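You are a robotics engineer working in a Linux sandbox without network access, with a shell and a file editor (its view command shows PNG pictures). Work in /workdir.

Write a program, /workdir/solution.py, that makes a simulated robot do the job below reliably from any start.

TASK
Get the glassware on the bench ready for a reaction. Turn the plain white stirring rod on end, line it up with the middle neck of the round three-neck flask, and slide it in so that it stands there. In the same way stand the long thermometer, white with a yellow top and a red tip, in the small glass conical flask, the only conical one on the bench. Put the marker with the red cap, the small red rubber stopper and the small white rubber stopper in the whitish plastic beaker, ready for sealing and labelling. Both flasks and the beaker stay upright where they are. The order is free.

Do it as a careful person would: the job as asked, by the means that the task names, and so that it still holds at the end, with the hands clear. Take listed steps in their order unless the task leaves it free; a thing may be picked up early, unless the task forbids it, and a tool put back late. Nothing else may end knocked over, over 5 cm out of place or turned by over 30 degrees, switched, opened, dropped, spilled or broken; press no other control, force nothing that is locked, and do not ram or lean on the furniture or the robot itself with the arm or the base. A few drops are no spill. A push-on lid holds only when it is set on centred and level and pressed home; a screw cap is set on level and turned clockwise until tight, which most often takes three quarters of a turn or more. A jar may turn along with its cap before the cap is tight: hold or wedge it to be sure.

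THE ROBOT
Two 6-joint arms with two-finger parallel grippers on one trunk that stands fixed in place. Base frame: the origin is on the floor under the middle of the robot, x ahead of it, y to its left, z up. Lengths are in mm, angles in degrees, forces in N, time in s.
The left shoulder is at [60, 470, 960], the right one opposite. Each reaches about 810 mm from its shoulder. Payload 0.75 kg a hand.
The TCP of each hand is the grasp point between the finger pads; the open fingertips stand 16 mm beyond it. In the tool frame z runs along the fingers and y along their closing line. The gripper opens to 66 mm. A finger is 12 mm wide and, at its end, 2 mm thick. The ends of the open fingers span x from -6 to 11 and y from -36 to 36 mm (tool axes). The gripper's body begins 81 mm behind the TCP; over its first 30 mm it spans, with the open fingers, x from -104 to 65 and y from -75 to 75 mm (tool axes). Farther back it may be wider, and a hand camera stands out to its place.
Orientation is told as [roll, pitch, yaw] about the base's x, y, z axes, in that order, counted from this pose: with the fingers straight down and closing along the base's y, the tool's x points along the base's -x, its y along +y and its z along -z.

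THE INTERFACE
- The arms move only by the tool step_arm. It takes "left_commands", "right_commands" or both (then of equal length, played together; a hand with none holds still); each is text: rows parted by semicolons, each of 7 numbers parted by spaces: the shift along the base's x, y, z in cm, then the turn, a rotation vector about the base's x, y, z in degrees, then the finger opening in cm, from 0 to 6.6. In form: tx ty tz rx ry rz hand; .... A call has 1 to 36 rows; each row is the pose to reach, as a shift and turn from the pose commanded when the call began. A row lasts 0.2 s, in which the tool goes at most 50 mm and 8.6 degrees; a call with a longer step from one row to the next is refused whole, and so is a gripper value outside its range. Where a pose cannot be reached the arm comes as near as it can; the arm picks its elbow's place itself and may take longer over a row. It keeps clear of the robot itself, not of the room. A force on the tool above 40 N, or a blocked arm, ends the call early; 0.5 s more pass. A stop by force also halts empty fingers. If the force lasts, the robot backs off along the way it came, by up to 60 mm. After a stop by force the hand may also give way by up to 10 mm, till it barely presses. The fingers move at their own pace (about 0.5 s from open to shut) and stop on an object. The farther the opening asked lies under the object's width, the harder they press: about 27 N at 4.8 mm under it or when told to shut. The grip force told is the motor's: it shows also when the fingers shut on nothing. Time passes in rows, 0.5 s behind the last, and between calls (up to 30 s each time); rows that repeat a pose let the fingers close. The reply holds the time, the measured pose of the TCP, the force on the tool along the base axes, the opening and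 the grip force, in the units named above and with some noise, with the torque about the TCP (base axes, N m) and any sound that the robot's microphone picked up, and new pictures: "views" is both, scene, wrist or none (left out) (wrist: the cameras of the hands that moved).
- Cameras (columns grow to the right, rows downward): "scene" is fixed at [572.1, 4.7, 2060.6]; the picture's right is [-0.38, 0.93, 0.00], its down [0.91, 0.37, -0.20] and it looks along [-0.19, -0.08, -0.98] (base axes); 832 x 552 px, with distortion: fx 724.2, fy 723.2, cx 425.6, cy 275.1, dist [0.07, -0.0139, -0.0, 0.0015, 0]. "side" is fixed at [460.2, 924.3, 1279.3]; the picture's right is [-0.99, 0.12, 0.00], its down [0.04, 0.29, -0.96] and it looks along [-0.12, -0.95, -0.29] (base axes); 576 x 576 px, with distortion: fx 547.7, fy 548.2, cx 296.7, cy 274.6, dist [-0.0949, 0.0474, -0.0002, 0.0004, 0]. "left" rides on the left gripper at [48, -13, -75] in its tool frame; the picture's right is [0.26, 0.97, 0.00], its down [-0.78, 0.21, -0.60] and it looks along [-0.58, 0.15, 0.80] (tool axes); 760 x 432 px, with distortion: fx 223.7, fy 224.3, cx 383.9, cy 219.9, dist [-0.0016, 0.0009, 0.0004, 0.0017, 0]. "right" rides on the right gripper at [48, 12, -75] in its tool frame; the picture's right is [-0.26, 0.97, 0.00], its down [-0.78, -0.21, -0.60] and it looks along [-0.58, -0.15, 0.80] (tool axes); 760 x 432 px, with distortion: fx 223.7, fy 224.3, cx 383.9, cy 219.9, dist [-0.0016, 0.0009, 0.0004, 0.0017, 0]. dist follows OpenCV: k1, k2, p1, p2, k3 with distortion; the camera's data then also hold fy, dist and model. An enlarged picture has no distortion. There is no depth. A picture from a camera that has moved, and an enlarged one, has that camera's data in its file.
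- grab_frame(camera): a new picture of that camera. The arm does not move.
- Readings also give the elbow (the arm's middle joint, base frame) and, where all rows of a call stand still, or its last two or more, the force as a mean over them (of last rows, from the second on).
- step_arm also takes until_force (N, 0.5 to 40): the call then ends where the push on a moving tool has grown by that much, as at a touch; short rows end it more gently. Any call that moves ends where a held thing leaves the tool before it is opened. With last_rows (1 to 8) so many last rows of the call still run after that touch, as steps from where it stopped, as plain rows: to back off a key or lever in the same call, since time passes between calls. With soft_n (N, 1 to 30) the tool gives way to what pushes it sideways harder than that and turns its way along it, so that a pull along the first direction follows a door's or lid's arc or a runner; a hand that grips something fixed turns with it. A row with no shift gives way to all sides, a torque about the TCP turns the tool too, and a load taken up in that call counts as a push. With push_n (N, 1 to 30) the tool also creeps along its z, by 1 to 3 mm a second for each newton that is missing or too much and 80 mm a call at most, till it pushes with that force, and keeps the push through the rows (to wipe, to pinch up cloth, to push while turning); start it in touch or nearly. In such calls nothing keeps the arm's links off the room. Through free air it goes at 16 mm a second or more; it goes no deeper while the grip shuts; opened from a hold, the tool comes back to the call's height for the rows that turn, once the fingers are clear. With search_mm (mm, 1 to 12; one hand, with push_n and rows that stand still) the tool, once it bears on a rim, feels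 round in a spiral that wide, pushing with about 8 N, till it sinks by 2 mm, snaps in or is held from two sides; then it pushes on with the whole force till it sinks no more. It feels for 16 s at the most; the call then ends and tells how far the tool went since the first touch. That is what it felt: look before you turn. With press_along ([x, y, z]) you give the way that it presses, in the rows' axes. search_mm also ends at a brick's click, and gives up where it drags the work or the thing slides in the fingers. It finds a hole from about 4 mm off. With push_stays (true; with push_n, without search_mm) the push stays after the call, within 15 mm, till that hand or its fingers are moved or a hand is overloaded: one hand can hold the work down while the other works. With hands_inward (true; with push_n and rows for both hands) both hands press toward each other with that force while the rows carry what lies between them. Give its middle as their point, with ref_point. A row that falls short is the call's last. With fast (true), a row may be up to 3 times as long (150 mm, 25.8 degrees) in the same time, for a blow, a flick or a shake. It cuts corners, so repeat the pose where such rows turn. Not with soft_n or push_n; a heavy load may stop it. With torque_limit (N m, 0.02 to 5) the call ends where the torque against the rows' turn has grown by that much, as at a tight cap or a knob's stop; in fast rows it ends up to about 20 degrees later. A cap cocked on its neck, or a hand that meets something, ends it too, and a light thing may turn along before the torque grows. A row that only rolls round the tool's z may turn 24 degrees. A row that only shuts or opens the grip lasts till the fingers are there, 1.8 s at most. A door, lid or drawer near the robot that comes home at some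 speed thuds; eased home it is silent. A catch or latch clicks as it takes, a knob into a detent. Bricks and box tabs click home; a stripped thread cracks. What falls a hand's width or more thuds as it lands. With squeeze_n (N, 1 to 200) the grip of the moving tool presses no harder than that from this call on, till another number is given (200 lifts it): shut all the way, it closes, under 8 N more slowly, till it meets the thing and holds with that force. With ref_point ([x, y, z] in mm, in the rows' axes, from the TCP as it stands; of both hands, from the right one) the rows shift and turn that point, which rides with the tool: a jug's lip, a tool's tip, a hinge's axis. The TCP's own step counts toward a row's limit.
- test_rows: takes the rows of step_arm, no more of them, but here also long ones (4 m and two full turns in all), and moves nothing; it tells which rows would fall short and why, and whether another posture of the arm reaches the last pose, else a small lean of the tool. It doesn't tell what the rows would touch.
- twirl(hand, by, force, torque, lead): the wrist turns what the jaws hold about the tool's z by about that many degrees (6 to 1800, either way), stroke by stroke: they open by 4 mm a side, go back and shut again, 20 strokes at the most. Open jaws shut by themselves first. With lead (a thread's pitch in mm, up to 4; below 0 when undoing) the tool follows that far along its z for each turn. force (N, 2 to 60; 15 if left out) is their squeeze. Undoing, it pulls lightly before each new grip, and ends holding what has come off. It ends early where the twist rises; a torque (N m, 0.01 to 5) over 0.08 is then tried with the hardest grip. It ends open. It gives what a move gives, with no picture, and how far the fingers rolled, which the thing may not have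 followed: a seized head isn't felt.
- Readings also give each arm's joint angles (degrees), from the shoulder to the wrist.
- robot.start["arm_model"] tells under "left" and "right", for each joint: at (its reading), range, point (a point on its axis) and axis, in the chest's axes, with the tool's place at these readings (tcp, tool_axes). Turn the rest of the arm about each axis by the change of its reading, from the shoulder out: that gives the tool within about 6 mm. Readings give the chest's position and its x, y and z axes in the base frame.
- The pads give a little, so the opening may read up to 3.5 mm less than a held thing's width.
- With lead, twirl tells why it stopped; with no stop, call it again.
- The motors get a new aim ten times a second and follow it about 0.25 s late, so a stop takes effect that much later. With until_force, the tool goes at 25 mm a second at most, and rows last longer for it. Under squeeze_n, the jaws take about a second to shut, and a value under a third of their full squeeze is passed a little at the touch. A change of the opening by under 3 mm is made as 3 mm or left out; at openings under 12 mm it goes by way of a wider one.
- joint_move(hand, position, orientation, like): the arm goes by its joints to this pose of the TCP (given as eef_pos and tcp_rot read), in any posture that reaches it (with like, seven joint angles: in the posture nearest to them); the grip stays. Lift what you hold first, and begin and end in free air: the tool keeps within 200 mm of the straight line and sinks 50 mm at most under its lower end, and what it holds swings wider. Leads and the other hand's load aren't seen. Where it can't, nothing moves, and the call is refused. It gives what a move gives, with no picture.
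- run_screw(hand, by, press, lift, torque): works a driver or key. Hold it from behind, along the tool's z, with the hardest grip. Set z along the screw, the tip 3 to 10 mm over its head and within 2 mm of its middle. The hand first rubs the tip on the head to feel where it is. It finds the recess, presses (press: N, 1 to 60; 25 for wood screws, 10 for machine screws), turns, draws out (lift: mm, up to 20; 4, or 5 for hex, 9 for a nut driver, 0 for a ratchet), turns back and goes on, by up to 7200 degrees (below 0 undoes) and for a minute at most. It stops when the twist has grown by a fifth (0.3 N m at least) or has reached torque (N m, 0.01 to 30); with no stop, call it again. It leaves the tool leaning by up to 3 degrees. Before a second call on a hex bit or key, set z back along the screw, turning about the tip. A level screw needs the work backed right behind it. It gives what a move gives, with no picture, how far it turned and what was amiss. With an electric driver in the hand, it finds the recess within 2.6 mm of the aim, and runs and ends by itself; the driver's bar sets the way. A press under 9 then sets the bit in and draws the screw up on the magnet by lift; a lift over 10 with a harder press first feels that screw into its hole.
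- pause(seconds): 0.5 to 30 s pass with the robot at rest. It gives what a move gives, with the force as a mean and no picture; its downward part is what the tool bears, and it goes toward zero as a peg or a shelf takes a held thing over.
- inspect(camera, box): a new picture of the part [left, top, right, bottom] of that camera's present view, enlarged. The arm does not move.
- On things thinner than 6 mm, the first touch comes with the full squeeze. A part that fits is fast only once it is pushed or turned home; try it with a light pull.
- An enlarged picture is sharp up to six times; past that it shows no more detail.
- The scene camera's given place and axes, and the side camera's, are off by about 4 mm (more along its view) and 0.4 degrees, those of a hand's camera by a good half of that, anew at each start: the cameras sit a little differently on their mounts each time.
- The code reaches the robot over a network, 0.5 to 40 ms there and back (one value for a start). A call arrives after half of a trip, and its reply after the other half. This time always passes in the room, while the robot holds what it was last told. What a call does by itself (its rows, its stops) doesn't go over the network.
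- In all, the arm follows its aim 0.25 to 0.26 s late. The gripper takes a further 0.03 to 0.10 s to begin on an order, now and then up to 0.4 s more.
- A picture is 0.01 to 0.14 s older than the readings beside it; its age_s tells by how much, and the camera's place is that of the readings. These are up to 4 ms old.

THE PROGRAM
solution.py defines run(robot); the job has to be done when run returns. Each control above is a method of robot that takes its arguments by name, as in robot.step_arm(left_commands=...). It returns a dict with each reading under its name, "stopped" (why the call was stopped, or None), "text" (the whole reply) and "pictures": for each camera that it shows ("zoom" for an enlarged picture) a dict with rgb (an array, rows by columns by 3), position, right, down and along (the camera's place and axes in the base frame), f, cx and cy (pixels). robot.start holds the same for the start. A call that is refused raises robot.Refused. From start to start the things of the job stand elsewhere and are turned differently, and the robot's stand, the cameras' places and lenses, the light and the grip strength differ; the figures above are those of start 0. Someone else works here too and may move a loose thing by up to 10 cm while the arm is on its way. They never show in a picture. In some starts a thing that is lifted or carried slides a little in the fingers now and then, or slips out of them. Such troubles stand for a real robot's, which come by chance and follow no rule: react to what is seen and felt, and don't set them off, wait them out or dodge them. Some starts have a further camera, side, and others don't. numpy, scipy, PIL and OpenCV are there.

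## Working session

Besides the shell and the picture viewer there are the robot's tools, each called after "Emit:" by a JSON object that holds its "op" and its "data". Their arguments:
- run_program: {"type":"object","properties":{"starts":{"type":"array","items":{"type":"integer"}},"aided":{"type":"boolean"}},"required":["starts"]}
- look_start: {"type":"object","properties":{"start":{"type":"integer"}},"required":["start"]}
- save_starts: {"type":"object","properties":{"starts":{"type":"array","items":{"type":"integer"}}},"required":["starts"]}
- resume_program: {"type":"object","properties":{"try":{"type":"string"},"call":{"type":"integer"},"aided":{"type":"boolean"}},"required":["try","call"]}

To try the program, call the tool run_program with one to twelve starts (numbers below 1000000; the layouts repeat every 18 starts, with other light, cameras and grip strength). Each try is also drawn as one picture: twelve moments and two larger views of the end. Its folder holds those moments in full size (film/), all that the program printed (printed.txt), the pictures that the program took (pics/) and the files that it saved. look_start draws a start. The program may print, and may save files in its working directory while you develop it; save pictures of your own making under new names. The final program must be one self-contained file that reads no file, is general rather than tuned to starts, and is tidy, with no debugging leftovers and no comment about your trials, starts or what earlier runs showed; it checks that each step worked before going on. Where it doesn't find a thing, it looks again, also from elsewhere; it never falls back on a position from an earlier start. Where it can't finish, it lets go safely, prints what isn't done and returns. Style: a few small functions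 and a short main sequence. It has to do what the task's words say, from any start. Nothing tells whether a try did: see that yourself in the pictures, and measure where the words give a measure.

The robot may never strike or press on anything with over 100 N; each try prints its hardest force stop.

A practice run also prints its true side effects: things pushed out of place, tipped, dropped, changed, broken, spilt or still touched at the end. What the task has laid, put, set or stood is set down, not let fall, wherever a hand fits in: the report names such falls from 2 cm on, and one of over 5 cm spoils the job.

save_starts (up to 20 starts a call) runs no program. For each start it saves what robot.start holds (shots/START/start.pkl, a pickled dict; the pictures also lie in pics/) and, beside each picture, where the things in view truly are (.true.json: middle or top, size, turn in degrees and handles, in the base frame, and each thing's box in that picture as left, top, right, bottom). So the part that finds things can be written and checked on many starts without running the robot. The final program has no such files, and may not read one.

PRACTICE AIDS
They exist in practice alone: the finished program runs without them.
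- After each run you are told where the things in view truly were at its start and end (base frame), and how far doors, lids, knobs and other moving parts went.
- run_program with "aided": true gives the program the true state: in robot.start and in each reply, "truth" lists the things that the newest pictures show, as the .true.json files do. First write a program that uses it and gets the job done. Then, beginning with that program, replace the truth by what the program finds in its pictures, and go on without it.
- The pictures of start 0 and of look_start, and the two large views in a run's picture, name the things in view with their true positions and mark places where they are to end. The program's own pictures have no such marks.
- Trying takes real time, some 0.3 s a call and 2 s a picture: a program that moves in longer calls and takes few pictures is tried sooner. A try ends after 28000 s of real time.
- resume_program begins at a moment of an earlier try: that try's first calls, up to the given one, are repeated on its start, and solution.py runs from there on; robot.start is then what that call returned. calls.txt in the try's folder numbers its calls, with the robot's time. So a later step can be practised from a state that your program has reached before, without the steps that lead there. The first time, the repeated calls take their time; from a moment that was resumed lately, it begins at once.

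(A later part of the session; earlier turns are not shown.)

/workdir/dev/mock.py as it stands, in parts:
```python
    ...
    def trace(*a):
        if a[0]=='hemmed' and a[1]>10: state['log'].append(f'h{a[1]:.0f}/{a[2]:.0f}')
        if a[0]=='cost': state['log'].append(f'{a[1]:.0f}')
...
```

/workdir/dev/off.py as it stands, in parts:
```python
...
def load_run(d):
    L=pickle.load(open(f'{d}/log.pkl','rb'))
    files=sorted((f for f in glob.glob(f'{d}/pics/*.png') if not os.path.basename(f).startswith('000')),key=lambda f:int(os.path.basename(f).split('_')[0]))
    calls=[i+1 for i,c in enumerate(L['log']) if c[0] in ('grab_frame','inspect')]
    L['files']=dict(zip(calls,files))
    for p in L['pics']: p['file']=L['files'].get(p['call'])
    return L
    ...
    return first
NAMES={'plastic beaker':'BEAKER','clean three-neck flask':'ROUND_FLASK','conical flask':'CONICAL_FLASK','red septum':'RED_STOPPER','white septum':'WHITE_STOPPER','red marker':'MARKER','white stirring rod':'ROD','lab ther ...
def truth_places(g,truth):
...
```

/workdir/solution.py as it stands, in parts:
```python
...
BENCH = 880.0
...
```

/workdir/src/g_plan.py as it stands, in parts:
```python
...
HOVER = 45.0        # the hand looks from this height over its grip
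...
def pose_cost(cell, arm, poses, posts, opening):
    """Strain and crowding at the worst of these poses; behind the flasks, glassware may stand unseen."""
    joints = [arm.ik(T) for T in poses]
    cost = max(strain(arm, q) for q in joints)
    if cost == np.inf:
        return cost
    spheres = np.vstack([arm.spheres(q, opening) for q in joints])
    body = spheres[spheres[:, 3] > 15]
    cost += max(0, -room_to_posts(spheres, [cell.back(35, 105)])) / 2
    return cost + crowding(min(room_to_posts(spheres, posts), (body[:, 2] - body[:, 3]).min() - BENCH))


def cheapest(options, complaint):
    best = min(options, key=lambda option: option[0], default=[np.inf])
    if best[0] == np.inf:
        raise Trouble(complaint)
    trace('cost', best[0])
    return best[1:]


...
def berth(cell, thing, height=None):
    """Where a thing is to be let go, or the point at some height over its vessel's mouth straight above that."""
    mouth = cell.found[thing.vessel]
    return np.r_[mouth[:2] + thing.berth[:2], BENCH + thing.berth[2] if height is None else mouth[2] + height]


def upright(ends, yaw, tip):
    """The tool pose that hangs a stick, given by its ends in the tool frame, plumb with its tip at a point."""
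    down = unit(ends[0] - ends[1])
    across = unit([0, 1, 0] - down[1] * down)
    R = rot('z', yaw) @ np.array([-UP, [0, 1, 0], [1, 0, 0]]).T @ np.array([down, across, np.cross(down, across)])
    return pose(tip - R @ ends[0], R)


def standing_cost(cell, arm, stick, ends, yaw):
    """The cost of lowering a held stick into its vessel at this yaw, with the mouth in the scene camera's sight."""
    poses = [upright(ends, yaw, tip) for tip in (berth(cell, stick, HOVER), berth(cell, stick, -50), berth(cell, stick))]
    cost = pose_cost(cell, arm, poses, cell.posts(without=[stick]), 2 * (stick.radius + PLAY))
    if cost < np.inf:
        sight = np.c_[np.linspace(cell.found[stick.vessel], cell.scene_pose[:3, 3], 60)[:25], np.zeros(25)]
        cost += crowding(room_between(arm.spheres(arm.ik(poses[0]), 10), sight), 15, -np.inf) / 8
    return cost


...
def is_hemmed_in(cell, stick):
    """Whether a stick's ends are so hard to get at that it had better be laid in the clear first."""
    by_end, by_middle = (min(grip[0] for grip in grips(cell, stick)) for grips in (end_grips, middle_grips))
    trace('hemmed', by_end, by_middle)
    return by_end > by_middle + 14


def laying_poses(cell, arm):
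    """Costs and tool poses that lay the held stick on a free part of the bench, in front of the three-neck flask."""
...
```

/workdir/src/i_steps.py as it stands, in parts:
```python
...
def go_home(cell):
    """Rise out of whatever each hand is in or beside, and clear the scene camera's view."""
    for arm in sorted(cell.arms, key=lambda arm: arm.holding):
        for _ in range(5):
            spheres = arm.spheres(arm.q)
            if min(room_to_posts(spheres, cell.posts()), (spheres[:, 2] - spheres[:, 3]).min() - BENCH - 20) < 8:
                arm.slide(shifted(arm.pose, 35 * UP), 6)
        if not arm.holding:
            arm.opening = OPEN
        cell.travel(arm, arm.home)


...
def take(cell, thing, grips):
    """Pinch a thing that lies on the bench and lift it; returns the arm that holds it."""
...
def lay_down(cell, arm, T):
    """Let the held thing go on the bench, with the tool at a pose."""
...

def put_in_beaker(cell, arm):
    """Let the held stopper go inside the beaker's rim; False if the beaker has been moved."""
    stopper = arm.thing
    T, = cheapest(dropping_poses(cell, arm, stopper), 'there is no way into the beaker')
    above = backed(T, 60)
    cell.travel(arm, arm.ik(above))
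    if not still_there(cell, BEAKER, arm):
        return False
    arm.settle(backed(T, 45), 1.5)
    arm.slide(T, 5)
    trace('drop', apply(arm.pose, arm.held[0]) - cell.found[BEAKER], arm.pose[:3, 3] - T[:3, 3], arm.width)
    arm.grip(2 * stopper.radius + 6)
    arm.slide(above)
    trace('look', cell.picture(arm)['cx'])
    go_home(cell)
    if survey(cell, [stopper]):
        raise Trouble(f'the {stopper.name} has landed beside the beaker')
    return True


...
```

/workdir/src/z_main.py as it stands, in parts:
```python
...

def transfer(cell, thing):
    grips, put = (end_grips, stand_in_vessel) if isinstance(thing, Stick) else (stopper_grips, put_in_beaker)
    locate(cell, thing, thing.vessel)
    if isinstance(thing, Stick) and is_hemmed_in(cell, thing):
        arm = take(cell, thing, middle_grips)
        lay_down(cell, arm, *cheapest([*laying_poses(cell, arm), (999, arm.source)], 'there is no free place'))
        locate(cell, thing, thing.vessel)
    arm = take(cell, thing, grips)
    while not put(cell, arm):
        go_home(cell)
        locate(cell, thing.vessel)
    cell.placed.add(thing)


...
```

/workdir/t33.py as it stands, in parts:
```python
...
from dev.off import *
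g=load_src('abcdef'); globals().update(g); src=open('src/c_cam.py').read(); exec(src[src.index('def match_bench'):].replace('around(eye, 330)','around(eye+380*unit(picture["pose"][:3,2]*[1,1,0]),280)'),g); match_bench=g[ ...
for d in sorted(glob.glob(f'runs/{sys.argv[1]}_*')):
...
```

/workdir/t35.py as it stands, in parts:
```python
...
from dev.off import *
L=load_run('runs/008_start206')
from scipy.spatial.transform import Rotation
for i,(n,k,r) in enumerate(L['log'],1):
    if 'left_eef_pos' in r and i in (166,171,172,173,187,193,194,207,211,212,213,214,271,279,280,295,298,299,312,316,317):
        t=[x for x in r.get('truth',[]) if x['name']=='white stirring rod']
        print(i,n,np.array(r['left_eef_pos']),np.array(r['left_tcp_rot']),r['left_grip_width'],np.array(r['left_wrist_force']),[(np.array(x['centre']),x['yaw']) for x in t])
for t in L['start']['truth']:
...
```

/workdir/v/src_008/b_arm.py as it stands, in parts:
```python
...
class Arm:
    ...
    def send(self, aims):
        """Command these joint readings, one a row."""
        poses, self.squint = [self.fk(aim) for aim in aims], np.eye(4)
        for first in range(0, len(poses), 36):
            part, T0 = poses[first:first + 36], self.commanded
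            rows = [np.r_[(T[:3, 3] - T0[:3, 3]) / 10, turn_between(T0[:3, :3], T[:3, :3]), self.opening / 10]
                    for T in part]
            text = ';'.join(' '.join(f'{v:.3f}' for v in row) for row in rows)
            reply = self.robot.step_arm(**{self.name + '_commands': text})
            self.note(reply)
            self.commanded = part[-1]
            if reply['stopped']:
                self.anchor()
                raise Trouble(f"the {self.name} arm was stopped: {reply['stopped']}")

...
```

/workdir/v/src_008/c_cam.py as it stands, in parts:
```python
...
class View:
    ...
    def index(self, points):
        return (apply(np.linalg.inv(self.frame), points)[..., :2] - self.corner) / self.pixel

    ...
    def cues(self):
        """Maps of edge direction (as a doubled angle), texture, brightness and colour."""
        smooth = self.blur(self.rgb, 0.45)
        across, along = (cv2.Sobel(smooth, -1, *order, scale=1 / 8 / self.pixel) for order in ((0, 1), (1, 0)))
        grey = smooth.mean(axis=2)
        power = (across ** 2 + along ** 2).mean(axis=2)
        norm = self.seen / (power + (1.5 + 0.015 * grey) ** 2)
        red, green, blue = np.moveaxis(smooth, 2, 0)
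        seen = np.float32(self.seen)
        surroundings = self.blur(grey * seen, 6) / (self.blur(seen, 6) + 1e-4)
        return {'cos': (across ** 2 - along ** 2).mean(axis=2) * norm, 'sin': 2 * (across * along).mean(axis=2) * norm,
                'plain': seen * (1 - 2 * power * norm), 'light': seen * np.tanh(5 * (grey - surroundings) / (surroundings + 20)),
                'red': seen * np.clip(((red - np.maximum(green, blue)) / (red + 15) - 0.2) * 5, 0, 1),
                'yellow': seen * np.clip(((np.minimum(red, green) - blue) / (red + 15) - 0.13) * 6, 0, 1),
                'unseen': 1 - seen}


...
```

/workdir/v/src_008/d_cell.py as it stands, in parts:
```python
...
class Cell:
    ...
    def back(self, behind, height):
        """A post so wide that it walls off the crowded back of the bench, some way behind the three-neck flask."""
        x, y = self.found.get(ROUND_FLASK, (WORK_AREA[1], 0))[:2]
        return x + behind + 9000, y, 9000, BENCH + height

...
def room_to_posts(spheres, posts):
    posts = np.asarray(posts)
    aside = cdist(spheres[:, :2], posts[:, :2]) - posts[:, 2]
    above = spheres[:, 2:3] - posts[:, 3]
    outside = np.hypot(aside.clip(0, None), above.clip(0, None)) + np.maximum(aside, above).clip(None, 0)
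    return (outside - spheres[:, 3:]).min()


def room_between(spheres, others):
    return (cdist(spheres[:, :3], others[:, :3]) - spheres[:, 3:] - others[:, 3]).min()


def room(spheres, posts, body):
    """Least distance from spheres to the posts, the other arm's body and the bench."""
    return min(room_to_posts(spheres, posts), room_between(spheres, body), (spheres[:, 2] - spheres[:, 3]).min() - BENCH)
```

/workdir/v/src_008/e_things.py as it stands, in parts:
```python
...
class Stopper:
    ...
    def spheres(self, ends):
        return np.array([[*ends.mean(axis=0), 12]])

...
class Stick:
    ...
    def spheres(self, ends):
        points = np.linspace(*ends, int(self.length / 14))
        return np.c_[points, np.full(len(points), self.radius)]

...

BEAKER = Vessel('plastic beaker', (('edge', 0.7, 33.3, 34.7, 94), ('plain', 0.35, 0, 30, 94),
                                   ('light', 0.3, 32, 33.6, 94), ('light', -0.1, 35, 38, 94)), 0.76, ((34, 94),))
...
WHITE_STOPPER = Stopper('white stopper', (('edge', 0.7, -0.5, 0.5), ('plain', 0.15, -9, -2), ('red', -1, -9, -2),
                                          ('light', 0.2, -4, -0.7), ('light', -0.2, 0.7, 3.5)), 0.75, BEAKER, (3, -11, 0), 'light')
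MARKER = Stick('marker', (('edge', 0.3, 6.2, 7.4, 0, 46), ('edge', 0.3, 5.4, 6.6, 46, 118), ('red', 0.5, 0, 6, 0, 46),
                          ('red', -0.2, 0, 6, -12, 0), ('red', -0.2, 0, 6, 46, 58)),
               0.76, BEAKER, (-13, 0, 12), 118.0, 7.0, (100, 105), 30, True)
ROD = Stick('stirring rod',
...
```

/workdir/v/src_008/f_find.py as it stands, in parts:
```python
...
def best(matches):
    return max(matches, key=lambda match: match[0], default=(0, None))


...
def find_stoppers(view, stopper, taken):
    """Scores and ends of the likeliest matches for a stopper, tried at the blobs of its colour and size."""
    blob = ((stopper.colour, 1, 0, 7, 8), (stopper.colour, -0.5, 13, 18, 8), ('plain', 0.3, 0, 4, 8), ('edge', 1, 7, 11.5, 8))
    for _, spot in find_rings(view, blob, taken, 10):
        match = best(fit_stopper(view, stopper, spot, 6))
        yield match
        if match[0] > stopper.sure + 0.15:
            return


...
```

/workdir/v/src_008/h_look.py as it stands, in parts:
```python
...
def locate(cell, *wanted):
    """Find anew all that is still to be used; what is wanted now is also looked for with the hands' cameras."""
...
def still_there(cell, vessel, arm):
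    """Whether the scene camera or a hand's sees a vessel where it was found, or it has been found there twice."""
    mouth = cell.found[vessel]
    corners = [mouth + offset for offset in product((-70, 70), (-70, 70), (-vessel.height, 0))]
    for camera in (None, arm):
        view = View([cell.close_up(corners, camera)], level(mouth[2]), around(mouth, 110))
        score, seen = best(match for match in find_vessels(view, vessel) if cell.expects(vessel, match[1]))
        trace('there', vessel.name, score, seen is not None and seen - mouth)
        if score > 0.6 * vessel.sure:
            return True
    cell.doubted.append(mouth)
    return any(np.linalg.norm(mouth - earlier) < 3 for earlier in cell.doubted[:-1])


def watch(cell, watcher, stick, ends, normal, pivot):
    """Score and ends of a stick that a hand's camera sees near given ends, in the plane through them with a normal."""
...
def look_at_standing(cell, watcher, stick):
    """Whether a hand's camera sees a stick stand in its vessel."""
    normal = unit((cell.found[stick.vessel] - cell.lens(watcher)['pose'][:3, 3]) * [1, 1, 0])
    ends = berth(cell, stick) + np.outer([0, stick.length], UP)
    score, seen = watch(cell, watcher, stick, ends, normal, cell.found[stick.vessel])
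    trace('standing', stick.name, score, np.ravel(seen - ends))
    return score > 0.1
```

View /workdir/v/a.png

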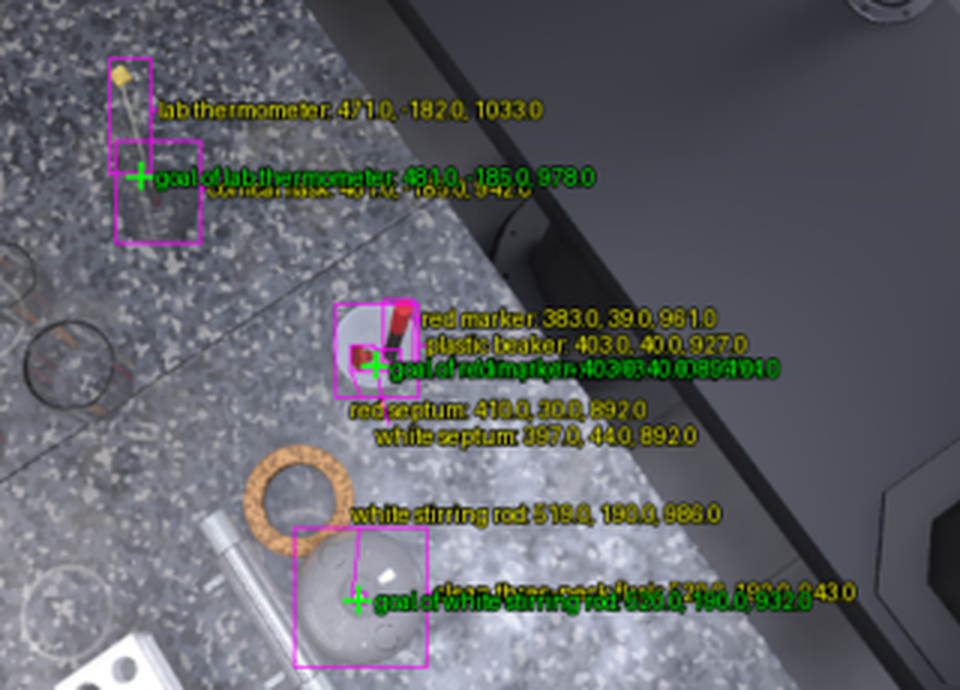

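```bash
cd /workdir && for d in runs/00[89]*; do echo -n "${d: -3} "; awk '/held marker/{f=1} /standing marker/{print l, $0; exit} f&&/lower/{l=$0}' $d/trace.txt | cut -c1-100; done; python3 - <<'EOF'
from dev.off import *
for d,c in (('009_start221',None),('008_start206',None)):
    L=load_run('runs/'+d); T=open(f'runs/{d}/trace.txt').read().split('\n')
    i=[int(l[1:l.index(']')]) for l in T if 'standing marker' in l][0]
    for j in range(i-8,i+1):
        n,k,r=L['log'][j-1]
        print(j,n,[(a[0],np.array(r[a+'_eef_pos']),np.array(r[a+'_wrist_force'])) for a in ('left','right') if a+'_commands' in k],[(t['name'][:5],t['centre']) for t in r['truth'] if t['name'] in('red marker','plastic beaker')])
EOF
```

```text
200 [151] lower [ 4.5   1.7  10.55] [155] standing marker 0.22 [ -3.4   -2.42 -27.86   7.32   5.2  -28.5
206 [150] lower [1.26 1.06 4.3 ] [154] standing marker 0.34 [  0.08   0.02 -11.3   -8.26  -2.25 -11.61]
207 [165] lower [0.53 3.06 5.09] [169] standing marker 0.27 [3.23 9.04 3.6  3.23 9.04 3.6 ]
208 [159] lower [-0.55 -0.17  0.07] [163] standing marker 0.35 [-1.45 -0.52 -6.37  0.48  0.17 -6.39]
209 [156] lower [-0.68  1.03 -0.49] [160] standing marker 0.68 [-3.07 -1.82 -9.13 -0.95 -0.56 -9.15]
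210 [231] lower [1.26 0.93 3.65] [235] standing marker 0.69 [ 0.61  1.71 -4.19  0.2   0.55 -4.2 ]
211 [158] lower [ 0.29 -0.07 -0.59] [162] standing marker 0.65 [-1.85 -0.99 -3.98 -0.04 -0.02 -3.99]
212 [186] lower [2.55 2.02 4.94] [190] standing marker 0.71 [ 28.35  14.58  -9.21 -15.67  -8.06 -20.09]
213 [161] lower [ 0.5  -0.9  -0.58] [165] standing marker 0.28 [ 0.  0. -6.  0.  0. -6.]
214 [161] lower [0.27 1.23 1.19] [165] standing marker 0.34 [ -2.47  -0.84 -10.18  -5.59  -1.91 -10.22]
215 [162] lower [ 0.13 -0.81 -0.06] [166] standing marker 0.27 [-0.28 -1.17 -8.4  -0.28 -1.17 -8.4 ]
216 [217] lower [-0.65 -1.25  0.94] [221] standing marker 0.38 [ -0.56  -0.21 -16.8   -0.56  -0.21 -16.8
217 [146] lower [-0.15 -1.36 -1.36] [150] standing marker 0.67 [-0.49 -0.35 -5.4  -0.49 -0.35 -5.4 ]
219 [155] lower [ 0.37 -0.03  1.11] [159] standing marker 0.65 [ 0.37  0.47 -8.4   0.37  0.47 -8.4 ]
220 [177] lower [-0.13  0.17 -0.64] [181] standing marker 0.32 [ -1.58  -0.91 -10.8   -0.51  -0.29 -10.8
221 [161] lower [ 2.66  2.64 12.58] [165] standing marker 0.71 [  1.11   0.6   10.49 -14.04  -7.63   9.2
222 [171] lower [ 0.32 -0.89 -1.26] [175] standing marker 0.65 [-0.07 -0.6  -7.2  -0.07 -0.6  -7.2 ]
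223 [166] lower [-1.47  1.53 -0.03] [170] standing marker 0.35 [ 0.2   0.08 -9.82 -2.5  -0.95 -9.86]
224 [209] lower [-1.27  0.68 -0.03] [213] standing marker 0.36 [ -3.47  -0.95 -10.8   -3.47  -0.95 -10.8
231 [180] lower [-1.29 -0.24 -1.61] [184] standing marker 0.33 [ -2.45  -1.73 -10.8   -2.45  -1.73 -10.8
157 step_arm [('r', array([ 393. ,   24.3, 1035.2]), array([2.7, 4.1, 3.5]))] [('plast', [403.0, 40.0, 927.0]), ('red m', [390.0, 41.0, 990.0])]
158 grab_frame [] [('plast', [403.0, 40.0, 927.0]), ('red m', [390.0, 41.0, 990.0])]
159 step_arm [('r', array([ 393.6,   24.1, 1017.1]), array([1.5, 2. , 0.6]))] [('plast', [403.0, 40.0, 927.0]), ('red m', [391.0, 41.0, 972.0])]
160 grab_frame [] [('plast', [403.0, 40.0, 927.0]), ('red m', [391.0, 41.0, 972.0])]
161 step_arm [('r', array([ 394.3,   24.4, 1007.9]), array([1.8, 5.1, 4.2]))] [('plast', [403.0, 40.0, 927.0]), ('red m', [391.0, 42.0, 962.0])]
162 grab_frame [] [('plast', [403.0, 40.0, 927.0]), ('red m', [391.0, 42.0, 962.0])]
163 step_arm [('r', array([ 394.2,   24.3, 1007.7]), array([-0.9, -2.6, -3.5]))] [('plast', [403.0, 40.0, 927.0]), ('red m', [383.0, 39.0, 961.0])]
164 step_arm [('r', array([ 342.6,   -0.2, 1009.3]), array([ 1.3,  0.4, -2.4]))] [('plast', [403.0, 40.0, 927.0]), ('red m', [383.0, 39.0, 961.0])]
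165 inspect [] [('plast', [403.0, 40.0, 927.0]), ('red m', [383.0, 39.0, 961.0])]
146 step_arm [('r', array([ 386. ,  -35.2, 1040.6]), array([-0.1, -0.7, -1.6]))] [('plast', [418.0, -38.0, 927.0]), ('red m', [405.0, -40.0, 987.0])]
147 grab_frame [] [('plast', [418.0, -38.0, 927.0]), ('red m', [405.0, -40.0, 987.0])]
148 step_arm [('r', array([ 386. ,  -34.8, 1024.4]), array([ 0.2,  2.4, -0.8]))] [('plast', [418.0, -38.0, 927.0]), ('red m', [406.0, -39.0, 971.0])]
149 grab_frame [] [('plast', [418.0, -38.0, 927.0]), ('red m', [406.0, -39.0, 971.0])]
150 step_arm [('r', array([ 386.1,  -34.2, 1010.4]), array([3.2, 2.6, 1.3]))] [('plast', [416.0, -40.0, 927.0]), ('red m', [406.0, -39.0, 958.0])]
151 grab_frame [] [('plast', [416.0, -40.0, 927.0]), ('red m', [406.0, -39.0, 958.0])]
152 step_arm [('r', array([ 385.7,  -34.3, 1009.9]), array([-0.9, -3.3, -2.4]))] [('plast', [416.0, -40.0, 927.0]), ('red m', [402.0, -34.0, 958.0])]
153 step_arm [('r', array([ 330.4,  -55.6, 1010.9]), array([ 0.4, -1.5, -0.3]))] [('plast', [416.0, -40.0, 927.0]), ('red m', [399.0, -30.0, 957.0])]
154 inspect [] [('plast', [416.0, -40.0, 927.0]), ('red m', [399.0, -30.0, 957.0])]
```

```bash
cd /workdir && sed -i 's/0.76, BEAKER, (-13, 0, 12)/0.76, BEAKER, (-16, 0, 12)/' src/e_things.py && cat build.py && python3 build.py final && awk 'length>120{print FILENAME": "FNR": "length}' solution.py; grep -n "trace\|print" solution.py; python3 - <<'EOF'
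import ast,re
s=open('/workdir/solution.py').read(); t=ast.parse(s)
names=[n.name for n in ast.walk(t) if isinstance(n,(ast.FunctionDef,ast.ClassDef))]+[x.id for n in t.body if isinstance(n,ast.Assign) for tg in n.targets for x in ast.walk(tg) if isinstance(x,ast.Name)]
print('used once only:',[n for n in names if len(re.findall(r'\b'+n+r'\b',s))<2])
for f in ast.walk(t):
    if isinstance(f,ast.FunctionDef):
        st={x.id for x in ast.walk(f) if isinstance(x,ast.Name) and isinstance(x.ctx,ast.Store)}|{a.arg for a in f.args.args}
        ld={x.id for x in ast.walk(f) if isinstance(x,ast.Name) and isinstance(x.ctx,ast.Load)}
        if st-ld-{'_','self'}: print(f.name,st-ld)
print(max((f.end_lineno-f.lineno+1,f.name) for f in ast.walk(t) if isinstance(f,ast.FunctionDef)))
EOF
for s in 222 231; do grep "survey red" runs/009_start$s/trace.txt | head -2; done; grep -h "there " runs/00[89]*/trace.txt | awk '{print $3, $5}' | sort -k1,1 -k2,2n | awk '{a[$1]=a[$1]" "$2} END{for(k in a) print k, substr(a[k],1,80)}'
```

```text
import sys, glob, re, ast
mode=sys.argv[1] if len(sys.argv)>1 else 'dev'
parts=sorted(glob.glob('/workdir/src/*.py'))
if mode=='probe': parts=[p for p in parts if not p.endswith('z_main.py')]+[sys.argv[2]]
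text='\n\n\n'.join(open(p).read().strip('\n') for p in parts)+'\n'
if mode=='final':
    tree=ast.parse(text); lines=text.split('\n'); drop=set()
    for n in ast.walk(tree):
        if isinstance(n,ast.Expr) and isinstance(n.value,ast.Call) and getattr(n.value.func,'id','')=='trace':
            drop|=set(range(n.lineno-1,n.end_lineno))
    text='\n'.join(l for i,l in enumerate(lines) if i not in drop); ast.parse(text); assert 'trace' not in text
else: text+='\n\n'+open('/workdir/dev/footer.py').read()
open('/workdir/solution.py','w').write(text); print(mode,len(text.split('\n')),'lines')
final 1256 lines
solution.py: 339: 129
solution.py: 538: 121
solution.py: 624: 131
solution.py: 722: 126
solution.py: 863: 121
1231:        print(f'Trouble: {trouble}.')
1255:            print(f'Not done: the {thing.name} is not in the {thing.vessel.name}.')
used once only: []
still_there {'seen'}
look_at_standing {'seen'}
(29, 'calibrate')
[59] survey red stopper 1.1 [474.7  -8.5 895.  474.7  -8.5 880. ]
[73] survey red stopper 0.99 [426.18 -52.6  891.1  435.02 -42.8  884.1 ]
[59] survey red stopper 1.11 [439.7 -28.1 895.  439.7 -28.1 880. ]
[73] survey red stopper 1.09 [508.6 -30.2 891.1 495.4 -30.2 884.1]
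conical  0.83 0.87 0.88 0.88 0.89 0.9 0.91 0.92 0.92 0.93 0.95 0.95 0.95 0.95 0.96 0.96 
three-neck  0.64 0.65 0.66 0.66 0.71 0.76 0.77 0.78 0.78 0.8 0.82 0.83 0.86 0.86 0.89 0.91 
plastic  0 0 0 0 0 0 0.32 0.36 0.39 0.42 0.46 0.47 0.48 0.51 0.53 0.56 0.58 0.58 0.58 0.
```

```bash
cd /workdir && python3 - <<'EOF'
def sub(p,*pairs):
    s=open(p).read()
    for a,b in pairs:
        assert s.count(a)==1,(p,a,s.count(a)); s=s.replace(a,b)
    open(p,'w').write(s)
sub('src/c_cam.py',("""                'plain': seen * (1 - 2 * power * norm), 'light': seen * np.tanh(5 * (grey - surroundings) / (surroundings + 20)),
""","""                'plain': seen * (1 - 2 * power * norm),
                'light': seen * np.tanh(5 * (grey - surroundings) / (surroundings + 20)),
"""))
sub('src/d_cell.py',("""def room(spheres, posts, body):
    \"\"\"Least distance from spheres to the posts, the other arm's body and the bench.\"\"\"
    return min(room_to_posts(spheres, posts), room_between(spheres, body), (spheres[:, 2] - spheres[:, 3]).min() - BENCH)
""","""def room_to_bench(spheres):
    return (spheres[:, 2] - spheres[:, 3]).min() - BENCH


def room(spheres, posts, body):
    \"\"\"Least distance from spheres to the posts, the other arm's body and the bench.\"\"\"
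    return min(room_to_posts(spheres, posts), room_between(spheres, body), room_to_bench(spheres))
"""))
sub('src/e_things.py',("""('light', 0.2, -4, -0.7), ('light', -0.2, 0.7, 3.5)), 0.75, BEAKER, (3, -11, 0), 'light')""","""('light', 0.2, -4, -0.7), ('light', -0.2, 0.7, 3.5)),
                        0.75, BEAKER, (3, -11, 0), 'light')"""))
sub('src/f_find.py',("""    blob = ((stopper.colour, 1, 0, 7, 8), (stopper.colour, -0.5, 13, 18, 8), ('plain', 0.3, 0, 4, 8), ('edge', 1, 7, 11.5, 8))
""","""    blob = ((stopper.colour, 1, 0, 7, 8), (stopper.colour, -0.5, 13, 18, 8),
            ('plain', 0.3, 0, 4, 8), ('edge', 1, 7, 11.5, 8))
"""))
sub('src/g_plan.py',("""    poses = [upright(ends, yaw, tip) for tip in (berth(cell, stick, HOVER), berth(cell, stick, -50), berth(cell, stick))]
""","""    poses = [upright(ends, yaw, berth(cell, stick, height)) for height in (HOVER, -50, None)]
"""),("""    body = spheres[spheres[:, 3] > 15]
""",""),("(body[:, 2] - body[:, 3]).min() - BENCH))","room_to_bench(spheres[spheres[:, 3] > 15])))"))
sub('src/i_steps.py',("(spheres[:, 2] - spheres[:, 3]).min() - BENCH - 20)","room_to_bench(spheres) - 20)"))
sub('src/h_look.py',("score, seen = best(match for match in find_vessels","score, _ = best(match for match in find_vessels"),("seen is not None and seen - mouth","_ is not None and _ - mouth"),
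 ("score, seen = watch(cell, watcher, stick, ends, normal","score, _ = watch(cell, watcher, stick, ends, normal"),("trace('standing', stick.name, score, np.ravel(seen - ends))","trace('standing', stick.name, score, np.ravel(_ - ends))"))
sub('src/z_main.py',("""def transfer(cell, thing):
    grips, put = (end_grips, stand_in_vessel) if isinstance(thing, Stick) else (stopper_grips, put_in_beaker)
    locate(cell, thing, thing.vessel)
    if isinstance(thing, Stick) and is_hemmed_in(cell, thing):
        arm = take(cell, thing, middle_grips)
        lay_down(cell, arm, *cheapest([*laying_poses(cell, arm), (999, arm.source)], 'there is no free place'))
        locate(cell, thing, thing.vessel)
""","""def transfer(cell, thing):
    grips, put = (end_grips, stand_in_vessel) if isinstance(thing, Stick) else (stopper_grips, put_in_beaker)
    locate(cell, thing, thing.vessel)
    if isinstance(thing, Stick) and is_hemmed_in(cell, thing):
        lay_in_the_clear(cell, thing)
        locate(cell, thing, thing.vessel)
"""))
sub('src/i_steps.py',("""def put_in_beaker(cell, arm):""","""def lay_in_the_clear(cell, stick):
    \"\"\"Move a stick to where there is room to take it by an end; failing such a place, it is put back.\"\"\"
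    arm = take(cell, stick, middle_grips)
    cost, T = min(laying_poses(cell, arm), key=lambda option: option[0], default=(np.inf, None))
    lay_down(cell, arm, T if cost < np.inf else arm.source)


def put_in_beaker(cell, arm):"""))
EOF
python3 build.py final && awk 'length>120{print FILENAME": "FNR": "length}' solution.py; (python3 -m dev.mock 0 8 0 > v/m0.txt &  python3 -m dev.mock 9 17 0 > v/m1.txt; wait); cat v/m0.txt v/m1.txt | sed 's/ t[0-9]* cpu.*\] \[/ [/'; grep -n "#" solution.py | grep -v "# ---" | cut -d'#' -f2- | cut -c1-110 | tr '\n' '|'
```

```text
final 1268 lines
0 0  | 15 15 | 11 10 | 8 3 7 h12/4 | 12 2 12 | 2 1 13 []
1 0  | 16 14 | 8 8 h16/3 | 16 3 7 h17/5 | 17 1 13 | 2 1 11 []
2 0  | 13 12 | 7 5 | 9 3 7 | 2 1 12 | 2 1 8 ['mark.tr conica 20']
3 0  | 10 8 | 8 6 | 6 5 7 | 3 1 14 | 2 1 11 ['whit.tr plasti 16']
4 0  | 15 14 | 16 8 | 4 3 7 | 2 1 13 | 3 1 12 ['whit.tr plasti 16']
5 0  | 12 11 | 8 8 | 4 3 9 | 2 1 14 | 4 1 14 []
6 0  | 22 13 | 8 8 h15/2 | 15 5 7 | 2 1 14 | 2 1 12 []
7 0  | 14 14 | 15 9 | 4 3 8 | 2 1 14 | 2 1 14 []
8 0  | 25 16 | 9 9 | 7 3 7 h28/5 |M 5 [[-102, 301], [-158, 103]] | 5 4 12 | 2 1 14 []
9 0  | 16 15 | 9 9 | 4 3 7 | 2 1 13 | 2 1 12 []
10 0  | 20 8 | 10 10 | 4 3 7 | 2 1 13 | 3 2 10 []
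11 0  | 25 14 | 8 8 | 4 3 7 | 7 1 10 | 8 1 11 ['ther.tr small 11', 'ther.sl small 5']
12 0  | 19 14 | 8 8 | 6 3 7 | 2 1 14 | 2 1 12 ['red .tr three- 20']
13 0  | 9 8 | 6 6 | 8 3 7 | 2 1 14 | 2 1 11 []
14 0  | 16 14 | 13 8 h12/0 | 12 2 10 | 5 1 14 | 2 1 14 []
15 0  | 12 5 | 13 5 | 4 3 7 h19/5 | 19 2 11 | 2 1 12 ['red .tr conica 20', 'stir.tr three- 16']
16 0  | 12 6 | 6 6 | 4 3 7 | 3 1 10 | 2 1 13 []
17 0  | 11 11 | 8 8 | 4 3 7 | 2 1 14 | 2 1 9 []
 shoulder to wrist, short of the stretched arm| joint ranges in use; the wrist stays bent one way| half the dead band of each unloaded joint| of each joint, by the weights of the upper| arm, the forearm and the hand| true minus read joint angles| sag beyond the model's, learnt on the way| friction beyond the model's| the camera's true pose in the reckoned one, where it is known| what is held, its place in the tool frame, where it was taken| x and y range of the bench map| the left arm's; they keep the hand well over the bench| points of the bench's speckle and their descriptors| the places of the things that stand or lie on the bench| the things that have left the bench and not been seen on it since| those of them that are known to be in their vessels| places at which a second look did not show a vessel| further posts; at first, one over the whole bench| Each thing's looks are marks: patches in which a cue of the picture is strong (or, with a weight below 0, wea| A vessel's marks are (cue, weight, inner radius, outer radius, height over the bench).| A stopper's marks are (cue, weight, from, to, outside its outline).| A stick's marks are (cue, weight, from, to, off its axis, from, to, along it from the tip).| least score of a true match| (radius, height) of cylinders that enclose it, the last up to the mouth| where it is to come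 down, from the middle of the vessel's foot| the cue by which it stands out| the radii along the cap and the plug| cap up, plug up, or on its side| where its tip is let go, from the middle of the vessel's foot| distances from the tip at which it may be pinched, the best first| best slant of the fingers towards the tip| either end may go in first| the hand looks from this height over its grip| room between each open finger and the thing| a finger that leans much rides over a thin stick| on its side, it only holds across the cap or, less well, end to end|
```

```bash
cd /workdir && cp solution.py v/final_1.py
```

```text
(no output)
```

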